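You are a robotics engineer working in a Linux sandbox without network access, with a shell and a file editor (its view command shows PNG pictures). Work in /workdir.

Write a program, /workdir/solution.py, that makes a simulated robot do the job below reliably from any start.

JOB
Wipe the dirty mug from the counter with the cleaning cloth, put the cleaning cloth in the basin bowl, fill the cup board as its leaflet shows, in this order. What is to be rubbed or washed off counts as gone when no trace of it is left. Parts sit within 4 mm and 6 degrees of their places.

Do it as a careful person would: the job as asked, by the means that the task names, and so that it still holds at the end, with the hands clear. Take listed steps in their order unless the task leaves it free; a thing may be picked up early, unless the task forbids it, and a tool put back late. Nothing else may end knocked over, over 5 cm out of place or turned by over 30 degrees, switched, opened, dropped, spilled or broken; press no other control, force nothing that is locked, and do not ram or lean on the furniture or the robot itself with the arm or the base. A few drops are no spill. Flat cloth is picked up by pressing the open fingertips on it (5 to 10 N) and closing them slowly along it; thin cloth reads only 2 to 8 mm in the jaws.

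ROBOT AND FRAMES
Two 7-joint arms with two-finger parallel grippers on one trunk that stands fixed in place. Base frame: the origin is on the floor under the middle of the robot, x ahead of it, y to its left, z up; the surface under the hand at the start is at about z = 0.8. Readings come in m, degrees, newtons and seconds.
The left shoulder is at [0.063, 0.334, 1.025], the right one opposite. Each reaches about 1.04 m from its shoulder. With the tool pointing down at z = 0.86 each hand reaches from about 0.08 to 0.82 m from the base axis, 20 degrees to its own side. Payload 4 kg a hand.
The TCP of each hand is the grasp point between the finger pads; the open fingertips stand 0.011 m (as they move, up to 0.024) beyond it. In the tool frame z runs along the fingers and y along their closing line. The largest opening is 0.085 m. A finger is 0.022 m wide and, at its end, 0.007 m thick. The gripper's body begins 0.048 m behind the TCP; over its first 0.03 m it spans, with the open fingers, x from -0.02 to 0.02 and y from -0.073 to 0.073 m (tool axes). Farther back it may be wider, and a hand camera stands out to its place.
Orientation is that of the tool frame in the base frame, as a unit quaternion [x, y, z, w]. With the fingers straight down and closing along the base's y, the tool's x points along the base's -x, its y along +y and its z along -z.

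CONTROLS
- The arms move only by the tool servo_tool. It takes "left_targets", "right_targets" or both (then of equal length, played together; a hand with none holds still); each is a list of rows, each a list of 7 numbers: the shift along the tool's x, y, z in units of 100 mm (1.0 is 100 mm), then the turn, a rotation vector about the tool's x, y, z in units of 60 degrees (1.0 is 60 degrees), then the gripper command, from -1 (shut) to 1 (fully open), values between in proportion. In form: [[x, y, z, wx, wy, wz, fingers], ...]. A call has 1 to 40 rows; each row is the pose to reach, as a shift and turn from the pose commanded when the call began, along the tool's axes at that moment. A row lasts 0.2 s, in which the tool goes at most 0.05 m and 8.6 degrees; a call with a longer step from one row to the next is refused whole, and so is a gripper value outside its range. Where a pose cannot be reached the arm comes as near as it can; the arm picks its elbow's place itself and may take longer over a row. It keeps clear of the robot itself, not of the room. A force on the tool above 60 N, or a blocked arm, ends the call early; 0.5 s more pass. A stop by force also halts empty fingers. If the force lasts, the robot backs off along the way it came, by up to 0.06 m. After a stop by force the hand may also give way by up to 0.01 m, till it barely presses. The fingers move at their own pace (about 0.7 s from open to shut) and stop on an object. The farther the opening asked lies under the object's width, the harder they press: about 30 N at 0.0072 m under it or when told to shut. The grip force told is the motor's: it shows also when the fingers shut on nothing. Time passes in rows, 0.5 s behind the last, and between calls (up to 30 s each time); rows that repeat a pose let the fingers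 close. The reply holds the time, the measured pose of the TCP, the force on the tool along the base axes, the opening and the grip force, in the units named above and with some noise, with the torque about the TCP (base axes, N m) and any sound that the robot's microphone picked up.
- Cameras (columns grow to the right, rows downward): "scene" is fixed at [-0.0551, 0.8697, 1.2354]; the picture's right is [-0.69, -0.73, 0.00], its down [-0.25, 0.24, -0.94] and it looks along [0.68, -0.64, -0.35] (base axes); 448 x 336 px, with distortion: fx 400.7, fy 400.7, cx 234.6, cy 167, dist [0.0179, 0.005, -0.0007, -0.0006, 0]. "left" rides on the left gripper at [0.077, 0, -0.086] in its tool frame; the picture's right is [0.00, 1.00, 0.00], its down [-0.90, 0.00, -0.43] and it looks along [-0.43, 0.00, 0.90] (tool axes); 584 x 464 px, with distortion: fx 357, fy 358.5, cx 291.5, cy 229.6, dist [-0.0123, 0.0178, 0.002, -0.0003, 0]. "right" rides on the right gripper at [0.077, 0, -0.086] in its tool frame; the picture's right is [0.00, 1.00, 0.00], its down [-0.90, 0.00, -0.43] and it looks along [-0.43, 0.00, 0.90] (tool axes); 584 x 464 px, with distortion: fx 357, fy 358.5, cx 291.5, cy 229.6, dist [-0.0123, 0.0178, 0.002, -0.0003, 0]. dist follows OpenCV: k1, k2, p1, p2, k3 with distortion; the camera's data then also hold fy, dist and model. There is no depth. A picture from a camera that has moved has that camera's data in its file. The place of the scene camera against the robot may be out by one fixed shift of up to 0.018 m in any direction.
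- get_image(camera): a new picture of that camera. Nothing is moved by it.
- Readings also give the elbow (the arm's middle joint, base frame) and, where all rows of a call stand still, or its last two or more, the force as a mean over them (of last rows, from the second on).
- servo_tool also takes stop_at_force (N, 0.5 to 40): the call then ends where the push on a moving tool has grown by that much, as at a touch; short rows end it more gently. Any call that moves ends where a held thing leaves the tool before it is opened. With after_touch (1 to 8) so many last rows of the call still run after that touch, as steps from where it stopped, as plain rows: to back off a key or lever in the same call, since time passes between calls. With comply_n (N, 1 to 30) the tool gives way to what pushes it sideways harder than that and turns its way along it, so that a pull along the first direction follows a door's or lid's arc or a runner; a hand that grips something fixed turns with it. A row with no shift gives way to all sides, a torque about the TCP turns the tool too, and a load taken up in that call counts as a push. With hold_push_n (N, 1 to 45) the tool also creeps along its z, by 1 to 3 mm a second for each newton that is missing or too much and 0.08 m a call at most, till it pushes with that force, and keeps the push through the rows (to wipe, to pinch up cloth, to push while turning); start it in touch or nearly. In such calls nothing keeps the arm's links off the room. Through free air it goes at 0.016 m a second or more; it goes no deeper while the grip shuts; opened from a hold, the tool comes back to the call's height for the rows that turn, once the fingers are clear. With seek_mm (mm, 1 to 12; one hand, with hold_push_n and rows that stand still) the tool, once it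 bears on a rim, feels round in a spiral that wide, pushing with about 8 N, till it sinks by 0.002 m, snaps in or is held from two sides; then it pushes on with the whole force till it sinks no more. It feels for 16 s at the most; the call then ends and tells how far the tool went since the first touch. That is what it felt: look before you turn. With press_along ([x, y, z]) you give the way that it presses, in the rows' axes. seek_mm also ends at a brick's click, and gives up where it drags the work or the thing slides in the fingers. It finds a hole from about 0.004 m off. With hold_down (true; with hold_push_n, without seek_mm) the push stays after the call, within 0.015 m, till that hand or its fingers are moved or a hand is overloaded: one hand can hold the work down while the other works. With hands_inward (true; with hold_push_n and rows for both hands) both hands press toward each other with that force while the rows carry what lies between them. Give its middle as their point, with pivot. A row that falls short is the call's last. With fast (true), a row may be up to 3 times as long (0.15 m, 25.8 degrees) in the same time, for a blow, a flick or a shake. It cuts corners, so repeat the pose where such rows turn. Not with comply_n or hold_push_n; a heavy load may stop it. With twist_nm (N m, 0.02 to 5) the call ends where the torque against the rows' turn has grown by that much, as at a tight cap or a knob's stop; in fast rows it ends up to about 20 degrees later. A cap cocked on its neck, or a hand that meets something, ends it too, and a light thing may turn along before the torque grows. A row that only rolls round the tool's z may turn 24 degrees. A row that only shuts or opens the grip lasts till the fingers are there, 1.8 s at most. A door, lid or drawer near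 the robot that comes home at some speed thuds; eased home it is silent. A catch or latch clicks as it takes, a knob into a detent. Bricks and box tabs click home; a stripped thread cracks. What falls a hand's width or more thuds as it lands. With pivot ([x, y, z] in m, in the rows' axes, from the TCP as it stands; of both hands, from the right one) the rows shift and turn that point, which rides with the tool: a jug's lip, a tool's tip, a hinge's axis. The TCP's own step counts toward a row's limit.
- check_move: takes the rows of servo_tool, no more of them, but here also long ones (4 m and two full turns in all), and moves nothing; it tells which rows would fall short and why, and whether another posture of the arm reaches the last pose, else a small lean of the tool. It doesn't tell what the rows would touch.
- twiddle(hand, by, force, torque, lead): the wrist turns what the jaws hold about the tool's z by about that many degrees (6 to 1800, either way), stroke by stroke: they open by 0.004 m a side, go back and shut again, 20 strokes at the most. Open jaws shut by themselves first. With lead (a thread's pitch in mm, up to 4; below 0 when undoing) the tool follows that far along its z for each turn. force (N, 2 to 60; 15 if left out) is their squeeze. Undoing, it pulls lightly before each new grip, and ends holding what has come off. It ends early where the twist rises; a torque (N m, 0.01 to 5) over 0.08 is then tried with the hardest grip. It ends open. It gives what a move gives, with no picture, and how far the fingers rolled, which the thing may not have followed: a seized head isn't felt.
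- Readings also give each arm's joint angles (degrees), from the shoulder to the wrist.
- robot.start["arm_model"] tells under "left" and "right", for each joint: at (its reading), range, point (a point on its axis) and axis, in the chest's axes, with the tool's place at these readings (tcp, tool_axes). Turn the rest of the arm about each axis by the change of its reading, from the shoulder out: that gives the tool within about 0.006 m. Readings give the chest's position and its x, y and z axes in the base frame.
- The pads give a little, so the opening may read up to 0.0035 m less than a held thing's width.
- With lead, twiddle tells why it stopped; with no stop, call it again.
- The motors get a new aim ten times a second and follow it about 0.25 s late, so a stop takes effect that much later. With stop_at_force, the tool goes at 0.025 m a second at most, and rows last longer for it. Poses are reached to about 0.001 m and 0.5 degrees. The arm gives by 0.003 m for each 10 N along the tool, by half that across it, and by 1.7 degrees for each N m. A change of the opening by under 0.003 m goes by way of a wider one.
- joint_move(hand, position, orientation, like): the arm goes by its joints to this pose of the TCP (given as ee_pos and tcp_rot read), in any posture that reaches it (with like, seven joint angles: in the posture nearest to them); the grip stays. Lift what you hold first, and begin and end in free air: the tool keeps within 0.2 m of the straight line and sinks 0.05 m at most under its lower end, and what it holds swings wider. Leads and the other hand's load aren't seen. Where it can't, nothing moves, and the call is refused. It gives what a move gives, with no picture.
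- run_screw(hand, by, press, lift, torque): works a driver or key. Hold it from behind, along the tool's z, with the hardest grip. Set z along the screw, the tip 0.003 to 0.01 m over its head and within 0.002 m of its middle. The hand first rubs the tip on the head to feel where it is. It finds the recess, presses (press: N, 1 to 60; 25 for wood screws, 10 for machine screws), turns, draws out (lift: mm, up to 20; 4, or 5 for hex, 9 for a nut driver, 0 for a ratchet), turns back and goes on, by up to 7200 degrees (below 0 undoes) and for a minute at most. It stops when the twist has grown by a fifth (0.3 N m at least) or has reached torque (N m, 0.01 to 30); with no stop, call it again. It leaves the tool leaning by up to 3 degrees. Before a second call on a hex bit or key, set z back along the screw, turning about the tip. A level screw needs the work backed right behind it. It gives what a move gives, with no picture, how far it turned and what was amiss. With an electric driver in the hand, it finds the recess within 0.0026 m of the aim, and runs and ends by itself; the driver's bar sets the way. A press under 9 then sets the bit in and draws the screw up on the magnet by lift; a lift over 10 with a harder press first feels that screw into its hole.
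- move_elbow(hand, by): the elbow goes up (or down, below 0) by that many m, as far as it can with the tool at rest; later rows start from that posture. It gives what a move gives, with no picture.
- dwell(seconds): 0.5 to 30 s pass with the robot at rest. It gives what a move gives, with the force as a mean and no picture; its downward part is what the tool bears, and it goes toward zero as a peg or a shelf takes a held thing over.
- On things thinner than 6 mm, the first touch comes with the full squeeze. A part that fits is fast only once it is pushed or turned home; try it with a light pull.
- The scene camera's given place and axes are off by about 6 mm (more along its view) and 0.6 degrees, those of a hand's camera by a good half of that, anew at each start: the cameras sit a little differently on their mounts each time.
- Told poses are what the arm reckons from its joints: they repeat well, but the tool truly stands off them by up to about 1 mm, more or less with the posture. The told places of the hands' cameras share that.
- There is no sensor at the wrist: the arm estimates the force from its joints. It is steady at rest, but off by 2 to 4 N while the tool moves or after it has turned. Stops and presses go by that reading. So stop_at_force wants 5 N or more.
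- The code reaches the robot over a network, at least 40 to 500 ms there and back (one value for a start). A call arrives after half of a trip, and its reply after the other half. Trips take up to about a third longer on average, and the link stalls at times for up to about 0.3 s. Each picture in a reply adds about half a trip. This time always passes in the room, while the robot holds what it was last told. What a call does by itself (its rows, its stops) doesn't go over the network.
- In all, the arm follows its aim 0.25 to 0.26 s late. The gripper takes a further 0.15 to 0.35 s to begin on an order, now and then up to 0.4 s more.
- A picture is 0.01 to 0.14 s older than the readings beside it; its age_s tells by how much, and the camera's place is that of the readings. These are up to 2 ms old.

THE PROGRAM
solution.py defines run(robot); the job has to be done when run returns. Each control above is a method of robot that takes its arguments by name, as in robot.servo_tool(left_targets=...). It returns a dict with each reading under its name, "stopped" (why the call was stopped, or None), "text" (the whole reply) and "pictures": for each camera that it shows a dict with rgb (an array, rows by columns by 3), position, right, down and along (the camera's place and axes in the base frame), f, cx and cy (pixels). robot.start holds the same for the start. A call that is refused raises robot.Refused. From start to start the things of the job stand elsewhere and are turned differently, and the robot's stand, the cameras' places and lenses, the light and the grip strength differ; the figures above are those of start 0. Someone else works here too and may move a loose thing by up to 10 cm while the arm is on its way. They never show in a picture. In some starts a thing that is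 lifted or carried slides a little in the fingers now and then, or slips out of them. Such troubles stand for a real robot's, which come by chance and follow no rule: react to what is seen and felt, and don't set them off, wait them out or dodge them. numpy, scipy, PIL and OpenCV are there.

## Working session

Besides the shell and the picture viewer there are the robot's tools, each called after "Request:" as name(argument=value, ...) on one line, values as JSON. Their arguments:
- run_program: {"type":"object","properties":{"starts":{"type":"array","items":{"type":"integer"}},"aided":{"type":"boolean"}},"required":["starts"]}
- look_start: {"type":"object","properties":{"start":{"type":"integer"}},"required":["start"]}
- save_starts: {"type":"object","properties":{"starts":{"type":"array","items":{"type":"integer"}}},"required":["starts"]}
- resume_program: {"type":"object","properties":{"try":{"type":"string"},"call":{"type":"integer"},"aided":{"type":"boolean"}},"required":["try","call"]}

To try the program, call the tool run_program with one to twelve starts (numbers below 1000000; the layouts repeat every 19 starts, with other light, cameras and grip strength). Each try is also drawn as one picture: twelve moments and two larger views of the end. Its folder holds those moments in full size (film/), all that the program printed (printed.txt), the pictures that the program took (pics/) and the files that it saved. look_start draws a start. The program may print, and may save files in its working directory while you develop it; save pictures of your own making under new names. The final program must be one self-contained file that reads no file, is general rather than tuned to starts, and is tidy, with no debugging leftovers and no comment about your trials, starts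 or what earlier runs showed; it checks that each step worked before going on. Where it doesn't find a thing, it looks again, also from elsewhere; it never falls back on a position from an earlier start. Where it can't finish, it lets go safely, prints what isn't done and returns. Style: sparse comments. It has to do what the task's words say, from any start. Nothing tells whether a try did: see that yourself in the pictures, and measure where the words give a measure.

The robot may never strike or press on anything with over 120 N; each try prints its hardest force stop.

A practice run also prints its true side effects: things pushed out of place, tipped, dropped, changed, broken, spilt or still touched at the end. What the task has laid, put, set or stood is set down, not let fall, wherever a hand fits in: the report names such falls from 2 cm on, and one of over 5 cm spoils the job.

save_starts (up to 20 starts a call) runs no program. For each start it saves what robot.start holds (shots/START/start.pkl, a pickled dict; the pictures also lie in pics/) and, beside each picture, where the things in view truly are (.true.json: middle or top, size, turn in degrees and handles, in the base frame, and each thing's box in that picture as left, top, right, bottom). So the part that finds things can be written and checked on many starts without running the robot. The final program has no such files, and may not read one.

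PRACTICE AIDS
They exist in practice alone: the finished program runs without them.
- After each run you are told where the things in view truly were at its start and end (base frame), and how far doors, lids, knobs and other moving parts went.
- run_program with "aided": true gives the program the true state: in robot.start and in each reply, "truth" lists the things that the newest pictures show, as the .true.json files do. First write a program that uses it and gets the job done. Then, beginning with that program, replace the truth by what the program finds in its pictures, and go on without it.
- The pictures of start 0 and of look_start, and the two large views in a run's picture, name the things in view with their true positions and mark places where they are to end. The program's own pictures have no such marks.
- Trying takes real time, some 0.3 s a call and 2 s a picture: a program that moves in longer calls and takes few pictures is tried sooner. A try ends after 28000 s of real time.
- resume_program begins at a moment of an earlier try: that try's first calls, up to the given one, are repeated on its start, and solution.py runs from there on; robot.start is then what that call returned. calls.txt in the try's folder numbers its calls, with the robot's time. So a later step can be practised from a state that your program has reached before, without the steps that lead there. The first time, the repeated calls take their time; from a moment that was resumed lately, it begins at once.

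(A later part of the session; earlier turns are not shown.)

View /tmp/m0.png

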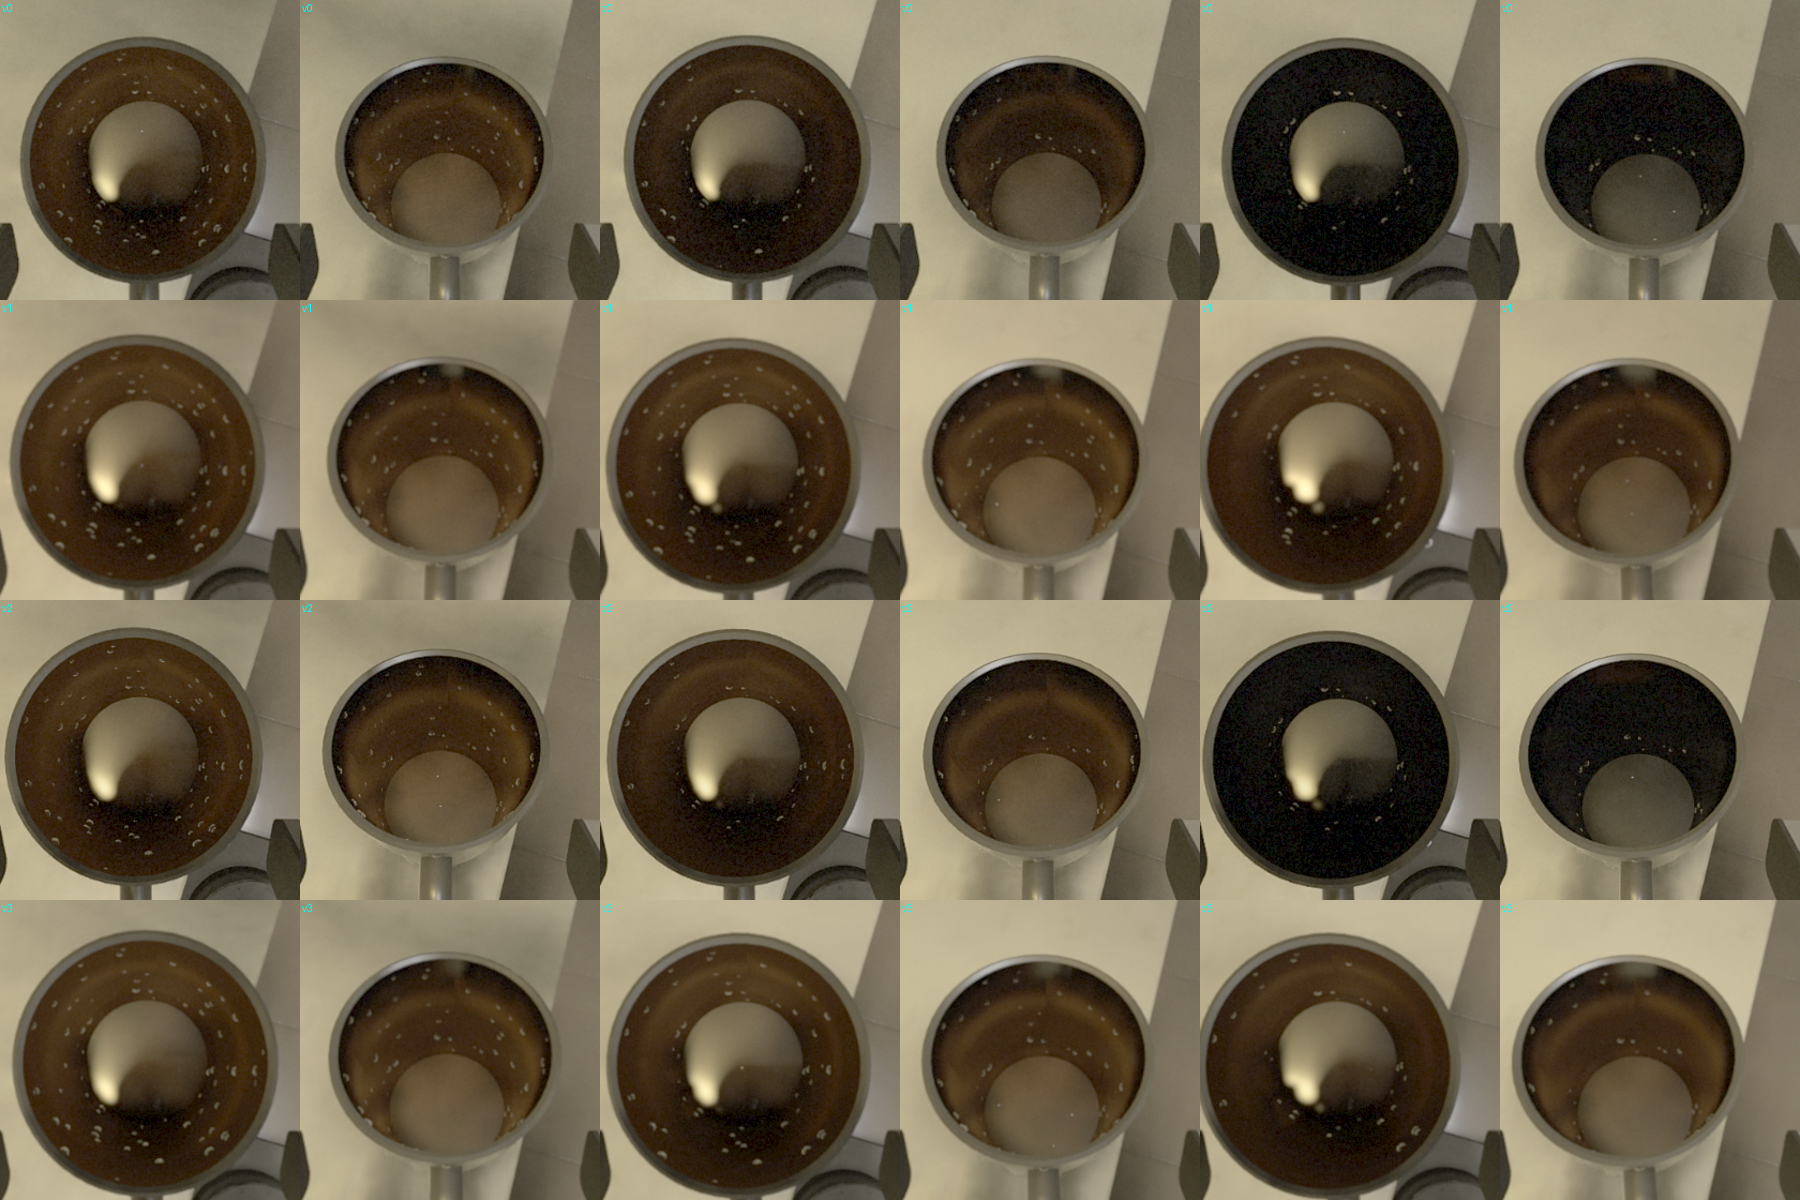

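View /tmp/m1.png

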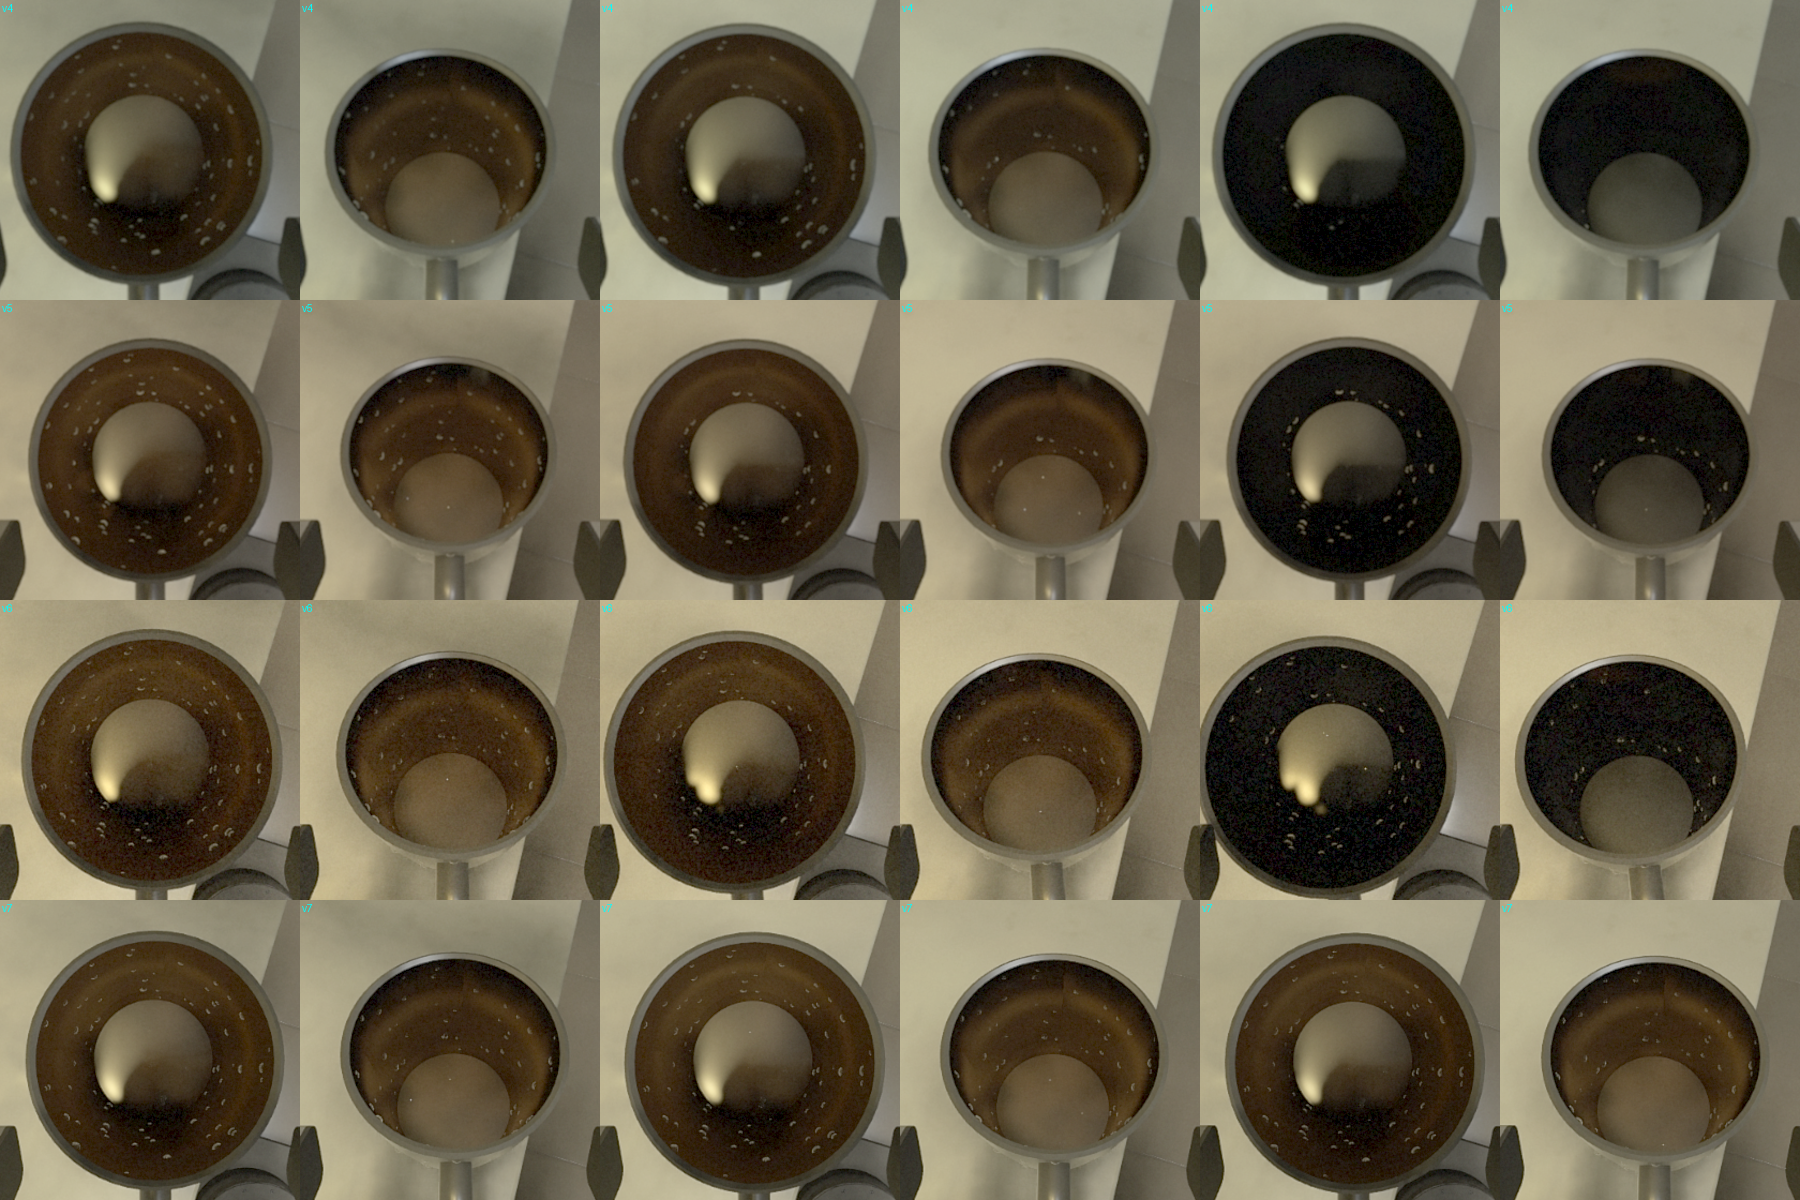

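```bash
cd /workdir; cat > /tmp/t.py <<'E'
import glob,re,numpy as np,cv2
from PIL import Image
R={}
for d in glob.glob('runs/008*'):
    R[int(re.search(r'VARIANT (\d+)',open(d+'/printed.txt').read())[1])]=d
ims=[]
for v in range(8):
    f=[x for x in sorted(glob.glob(R[v]+'/pics/*.png')) if '000_' not in x]
    n=len(f); out=[]
    for i in (0,3 if n==6 else 4,n-1):
        a=np.array(Image.open(f[i]).convert('RGB')).astype(float)
        yy,xx=np.mgrid[:464,:584]; m=(a.sum(2)<130)&(np.hypot(xx-290,yy-228)<130)
        cx,cy=xx[m].mean(),yy[m].mean(); r=np.hypot(xx-cx,yy-cy)
        out.append(a[(r>70)&(r<100)].mean(0).round(1))
    print(v,*out)
    if v in (0,2,4,5,6):
        a=cv2.GaussianBlur(np.array(Image.open(f[n-2]).convert('RGB')).astype(float),(0,0),2)[110:330,180:400]
        ims.append(np.clip(a*8,0,255).astype('uint8'))
Image.fromarray(np.hstack(ims)).save('/tmp/m0.png')
for v in (0,6):
    print(v)
    for l in open(R[v]+'/printed.txt'):
        if l.startswith('t') and ' r ' in l[:10]: print(re.sub(r'q \[.*?, (\S+)\]',r'\1',l.strip())[:130])
E
python3 /tmp/t.py
```

```text
0 [16.9  8.6  2.6] [10.7  5.5  2.1] [1.6 1.5 1.1]
1 [20.3 10.   2.8] [17.6  8.7  2.7] [16.5  8.1  2.6]
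2 [17.3  8.5  2.4] [12.9  6.1  1.8] [1.6 1.4 1. ]
3 [19.1 10.   3. ] [16.9  8.7  2.7] [13.5  6.7  2. ]
4 [13.   7.5  2.5] [11.3  6.6  2.4] [1.3 1.3 1. ]
5 [16.6  8.2  2.3] [13.1  6.3  1.9] [1.9 1.6 1. ]
6 [19.4  9.7  2.8] [15.8  7.8  2.3] [2.4 2.  1.5]
7 [18.   9.5  2.7] [18.7 10.1  3. ] [14.9  7.8  2.4]
0
t10.3 r [0.5996, -0.4505, 1.1001] F [-3.8, 2.0, 2.1] T [-0.45, -0.52, 0.05] gap 0.0852 0.1 20.5  joint
t20.3 r [0.785, -0.3821, 0.8694] F [-4.8, 0.7, 2.2] T [-0.17, -0.63, 0.16] gap 0.0852 0.1 12.4
t26.1 r [0.7857, -0.3827, 0.8365] F [-3.3, -0.4, 6.3] T [-0.25, -0.56, 0.08] gap 0.014 21.4 12.7
t29.9 r [0.3569, -0.339, 1.0404] F [-2.8, 0.3, 1.5] T [-0.23, -0.49, 0.21] gap 0.0136 19.4 2.2  off 0.0008
t31.2 r [0.3575, -0.339, 0.9198] F [-2.9, 0.0, 3.0] T [-0.22, -0.52, 0.31] gap 0.0136 19.5 4.4  off 0.0003
t32.8 r [0.3579, -0.3392, 0.8633] F [-4.5, -0.2, 7.5] T [-0.11, -0.7, 0.19] gap 0.0136 18.8 6.6  off 0.0013
t35.7 r [0.3583, -0.3377, 0.8634] F [-2.3, 2.5, 2.6] T [-0.23, -0.29, -0.08] gap 0.0132 17.7 89.5  off 0.0022
t38.3 r [0.3575, -0.3396, 0.8627] F [-5.9, -2.4, 2.5] T [0.06, -0.8, 0.35] gap 0.0128 17.2 18.1  off 0.0008
t41.1 r [0.3575, -0.3389, 0.8626] F [-2.3, 0.0, 1.5] T [-0.08, -0.35, 0.36] gap 0.0124 16.6 -88.7  off 0.0007
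t44.1 r [0.3581, -0.3394, 0.8627] F [-3.5, 0.6, 0.7] T [-0.22, -0.59, -0.1] gap 0.012 15.9 -15.2  off 0.0009
t47.0 r [0.3579, -0.3384, 0.8626] F [-2.0, 1.2, 2.2] T [-0.09, -0.22, -0.15] gap 0.012 15.4 86.8  off 0.0010
t49.5 r [0.3575, -0.3386, 0.8621] F [-5.1, -0.4, 2.0] T [-0.11, -0.58, 0.21] gap 0.0116 15.1 15.1  off 0.0006
t52.9 r [0.4999, -0.5502, 1.0793] F [-5.0, 1.5, 2.3] T [-0.34, -0.85, 0.24] gap 0.0116 14.8 39.8  off 0.0007
t61.0 r [0.3576, -0.3394, 1.0397] F [-2.9, -0.5, 2.1] T [-0.09, -0.59, 0.22] gap 0.0116 14.9 1.8
t62.4 r [0.3573, -0.3398, 0.92] F [-4.8, 0.6, 2.7] T [-0.23, -0.73, 0.11] gap 0.0116 14.9 8.4  off 0.0007
t64.0 r [0.3576, -0.3394, 0.8635] F [-3.6, 2.1, 6.6] T [-0.37, -0.54, 0.19] gap 0.0116 14.5 16.0  off 0.0015
t66.6 r [0.3571, -0.3388, 0.8627] F [-2.9, 0.1, 0.6] T [0.08, -0.43, -0.12] gap 0.0116 14.7 87.3  off 0.0009
t69.3 r [0.3572, -0.3393, 0.8629] F [-5.3, -1.8, 2.9] T [-0.03, -0.7, 0.23] gap 0.0112 13.7 16.5  off 0.0010
t72.1 r [0.358, -0.3385, 0.8631] F [-1.9, -0.3, 1.8] T [-0.12, -0.14, 0.2] gap 0.0112 14.1 -84.0  off 0.0014
t75.0 r [0.3582, -0.3397, 0.8618] F [-3.2, 0.0, 2.5] T [-0.12, -0.67, -0.05] gap 0.0112 13.1 -10.2  off 0.0009
t78.3 r [0.3572, -0.3391, 0.8625] F [-3.2, 3.0, 0.0] T [-0.06, -0.31, -0.11] gap 0.0096 21.1 94.1  off 0.0006
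t80.9 r [0.3574, -0.3391, 0.8625] F [-3.6, -0.9, 2.9] T [-0.04, -0.69, 0.22] gap 0.0092 21.7 21.0  off 0.0005
t83.8 r [0.3577, -0.3387, 0.8634] F [-1.6, -2.1, 1.8] T [0.14, 0.05, 0.36] gap 0.0088 21.8 -83.0  off 0.0015
t86.5 r [0.358, -0.3389, 0.862] F [-2.0, 0.2, 2.3] T [-0.12, -0.61, -0.08] gap 0.008 22.0 -9.9  off 0.0005
t89.3 r [0.3574, -0.3385, 0.8628] F [-3.6, 1.5, 1.2] T [0.01, -0.34, -0.04] gap 0.008 21.8 87.0  off 0.0011
t92.0 r [0.3579, -0.3391, 0.8619] F [-3.6, 0.8, 1.6] T [-0.33, -0.53, 0.16] gap 0.0076 21.8 16.3  off 0.0004
t95.2 r [0.5002, -0.5509, 1.079] F [-4.8, 1.0, 0.6] T [-0.32, -0.85, 0.21] gap 0.0076 21.8 39.8  off 0.0014
6
t9.6 r [0.5994, -0.4503, 1.0999] F [-1.0, -0.2, 4.9] T [-0.97, 0.71, 0.39] gap 0.0853 0.1 20.7  joint
t20.1 r [0.7849, -0.3818, 0.87] F [-0.7, -1.0, 5.5] T [-0.71, 0.8, 0.33] gap 0.0853 0.1 11.8
t27.5 r [0.7858, -0.3828, 0.8355] F [-1.2, -0.8, 11.2] T [-1.02, 0.91, 0.28] gap 0.0189 6.6 12.4
t32.1 r [0.3587, -0.3393, 1.0397] F [-1.1, 0.3, 5.2] T [-0.94, 0.44, 0.28] gap 0.0132 23.2 2.2  off 0.0012
t33.9 r [0.358, -0.3394, 0.92] F [-0.6, -0.9, 6.3] T [-0.71, 0.44, 0.45] gap 0.0132 22.2 4.0  off 0.0005
t35.9 r [0.3589, -0.3397, 0.8636] F [-2.7, 0.4, 11.5] T [-0.85, 0.1, 0.53] gap 0.0132 21.4 7.4  off 0.0022
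t37.1 r [0.3589, -0.3393, 0.8798] F [-0.9, 0.2, 5.4] T [-0.86, 0.45, 0.37] gap 0.0132 22.6 6.4  off 0.0014
t42.0 r [0.3769, -0.3398, 0.8802] F [-3.4, -3.0, 7.8] T [-0.63, 0.61, 0.33] gap 0.0132 22.4 6.6  off 0.0009
t48.2 r [0.3615, -0.321, 0.8812] F [2.9, -5.2, 4.6] T [-1.0, 0.47, 0.41] gap 0.0132 22.6 2.3  off 0.0045
t52.4 r [0.4998, -0.5493, 1.0808] F [1.0, 0.5, 8.1] T [-0.99, 0.7, 0.27] gap 0.0132 22.7 33.6  off 0.0011
t63.0 r [0.3572, -0.3389, 1.0409] F [0.2, -1.6, 5.7] T [-0.6, 0.69, 0.28] gap 0.0132 22.0 2.0
t64.7 r [0.3568, -0.3385, 0.9208] F [-0.6, -2.0, 7.5] T [-0.54, 0.5, 0.4] gap 0.0132 22.2 4.2  off 0.0013
t66.6 r [0.3585, -0.3383, 0.8647] F [1.3, 2.0, 12.1] T [-1.08, 0.54, 0.41] gap 0.0132 21.8 7.5  off 0.0030
t68.6 r [0.3576, -0.3388, 0.8796] F [-0.5, 1.1, 7.3] T [-1.06, 0.53, 0.48] gap 0.0132 22.5 6.9  off 0.0005
t73.7 r [0.3799, -0.3397, 0.8797] F [-2.6, -1.1, 6.8] T [-0.88, 0.78, 0.45] gap 0.0132 22.5 7.3  off 0.0018
t79.9 r [0.3613, -0.3185, 0.8809] F [5.1, -8.2, 8.3] T [-0.7, 0.6, 0.45] gap 0.0132 21.9 2.0  off 0.0051
t83.4 r [0.5006, -0.5503, 1.0801] F [-1.0, 0.1, 6.1] T [-0.99, 0.59, 0.42] gap 0.0132 22.0 35.1  off 0.0007
```

View /tmp/m0.png

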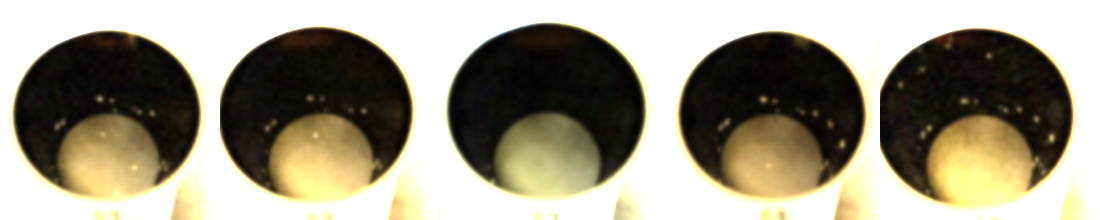

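```bash
cd /workdir
cat > dev/vis0.py <<'E'
import pickle, glob, numpy as np, cv2
from scipy.spatial.transform import Rotation as Rot
from PIL import Image
def proj(pic, P):
    d = np.asarray(P, float)-pic['position']; z = d@pic['along']; x = d@pic['right']/z; y = d@pic['down']/z
    k1,k2,p1,p2,k3 = pic['dist']; r = x*x+y*y; s = 1+r*(k1+r*(k2+r*k3))
    return np.stack([pic['f']*(x*s+2*p1*x*y+p2*(r+2*x*x))+pic['cx'], pic['fy']*(y*s+p1*(r+2*y*y)+2*p2*x*y)+pic['cy']], -1)
def plane(pic, o, a, b, na, nb, res):
    i, j = np.mgrid[:na, :nb]
    P = np.array(o)+((i-(na-1)/2)*res)[..., None]*np.array(a)+((j-(nb-1)/2)*res)[..., None]*np.array(b)
    return cv2.remap(pic['rgb'], proj(pic, P).astype(np.float32), None, cv2.INTER_CUBIC)
def gam(a, k=1.5): return (255*(np.clip(a,0,255)/255)**(1/k)).astype('uint8')
def grid(im, step):
    im = im.copy(); h, w = im.shape[:2]
    for k in range(-20, 21):
        y = int(h/2+k*step); x = int(w/2+k*step)
        if 0 <= y < h: im[y, ::4] = (0,255,255) if k else (255,0,0)
        if 0 <= x < w: im[::4, x] = (0,255,255) if k else (255,0,0)
    return im
E
cat > /tmp/t.py <<'E'
exec(open('dev/vis0.py').read())
import json
L=pickle.load(open('runs/006_start14/log.pkl','rb'))
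e=[x for x in L if x['tag']=='board'][0]
t=[x for x in e['truth'] if x['name']=='cup board'][0]
a=np.radians(t['yaw']); u=np.array([np.cos(a),np.sin(a),0]); v=np.array([-np.sin(a),np.cos(a),0])
b=grid(gam(plane(e['pic'],[*t['centre'][:2],0.82],-v,u,640,640,0.0005),1.2),40)
def ld(n):
    p=json.load(open(f'runs/003_start0/pics/{n}.json')); p={k:np.array(x) if isinstance(x,list) else x for k,x in p.items()}; p['rgb']=np.array(Image.open(f'runs/003_start0/pics/{n}.png').convert('RGB')); return p
p=ld('021_right')
def side(p,c,n=640,res=0.00025):
    d=np.array([*c,0])-p['position']; d[2]=0; d/=np.linalg.norm(d)
    return grid(gam(plane(p,[*c,0.84],[0,0,-1],[d[1],-d[0],0],480,n,res),1.5),0.01/res)
W=np.zeros((1120,1900,3),'uint8')
W[:640,:640]=b
W[:480,640:1360]=side(p,(0.4413,-0.160),720)
W[640:,:480]=side(ld('024_right'),(0.405,-0.314),480)
W[640:,480:960]=side(p,(0.422,-0.046),480)
L=pickle.load(open('runs/006_start1/log.pkl','rb'))
e=[x for x in L if x['tag']=='mug0.092'][0]
W[:464,1360:1900]=gam(e['pic']['rgb'][:,22:562],1.2)
W[640:,960:1440]=side(ld('024_right'),(0.529,-0.342),480)
W[640:1120,1440:1900]=gam(cv2.resize(e['pic']['rgb'][260:420,40:193],(460,480),interpolation=cv2.INTER_CUBIC),2)
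Image.fromarray(W).save('/tmp/m0.png')
E
python3 /tmp/t.py
```

```text
(no output)
```

View /tmp/m0.png

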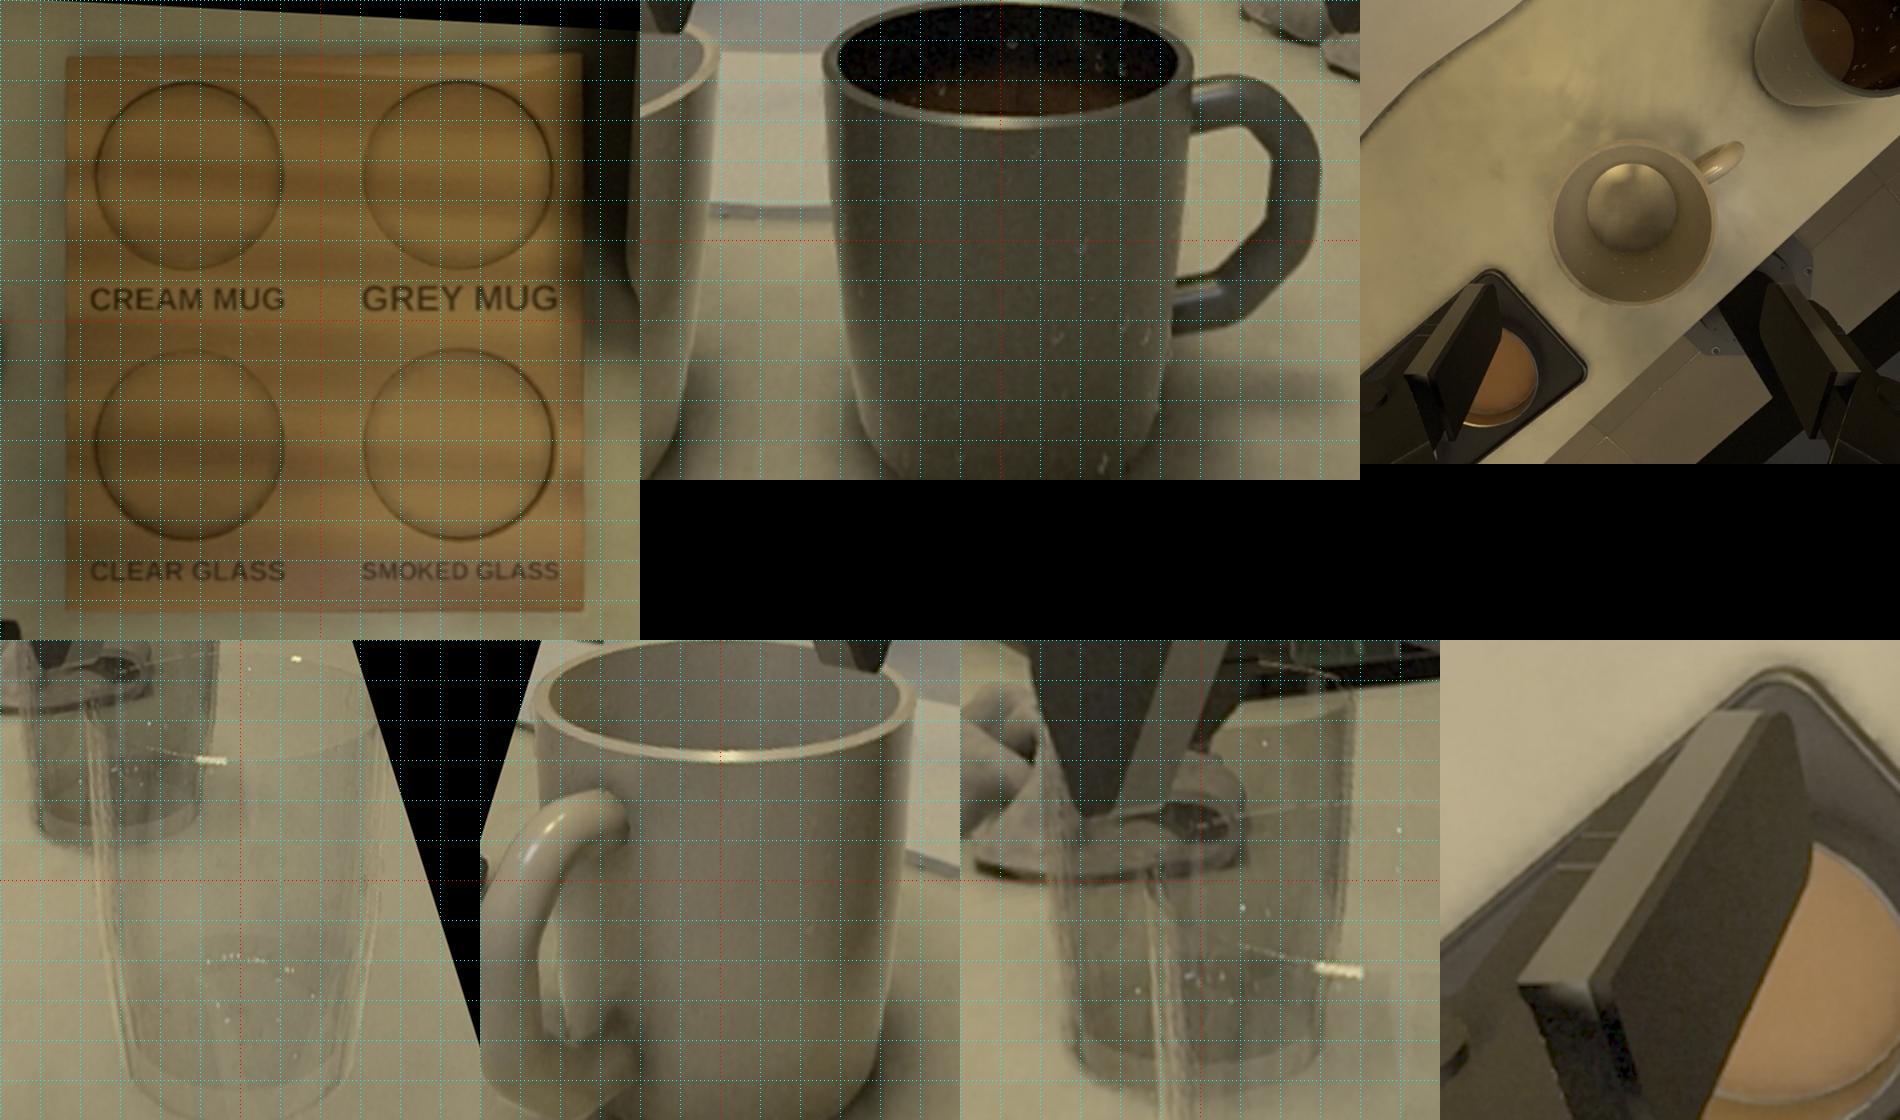

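```bash
cd /workdir
cat > /tmp/t.py <<'E'
exec(open('dev/vis0.py').read())
import json
def ld(n):
    p=json.load(open(f'runs/003_start0/pics/{n}.json')); p={k:np.array(x) if isinstance(x,list) else x for k,x in p.items()}; p['rgb']=np.array(Image.open(f'runs/003_start0/pics/{n}.png').convert('RGB')); return p
ims=[grid(gam(plane(ld('024_right'),[0.71,-0.25,0.86],[0,0,-1],[0,-1,0],400,400,0.0005),2),40)]
for s,dx,dy in ((8,-0.05,0.05),(3,-0.05,0.05),(11,0,0.05)):
    p=pickle.load(open(f'shots/{s}/start.pkl','rb'))['pictures']['right']
    ims.append(grid(gam(plane(p,[0.71+dx,-0.25+dy,0.86],[0,0,-1],[0,-1,0],400,400,0.0005),2),40))
Image.fromarray(np.hstack(ims)).save('/tmp/m0.png')
for s in range(19):
    T=[t for f in glob.glob(f'shots/{s}/pics/*.true.json') for t in json.load(open(f))['things']]
    b=[t for t in T if t['name']=='cup board'][0]; w=[t for t in T if t['name']=='basin bowl'][0]['top']
    a=np.radians(b['yaw']); u=np.array([np.cos(a),np.sin(a)]); v=np.array([-u[1],u[0]])
    print(s,(np.array(b['centre'][:2])+u*(0.0675+0.083)+v*0.079-w[:2]).round(3),end='; ')
E
python3 /tmp/t.py
```

```text
0 [-0.153  0.254]; 1 [-0.1    0.227]; 2 [-0.108  0.233]; 3 [-0.295  0.529]; 4 [-0.088  0.223]; 5 [-0.11   0.228]; 6 [-0.09   0.236]; 7 [-0.081  0.226]; 8 [-0.089  0.234]; 9 [-0.108  0.222]; 10 [-0.127  0.24 ]; 11 [-0.1   0.24]; 12 [-0.101  0.242]; 13 [-0.125  0.238]; 14 [-0.076  0.235]; 15 [-0.103  0.227]; 16 [-0.097  0.23 ]; 17 [-0.138  0.229]; 18 [-0.089  0.224]; 
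```

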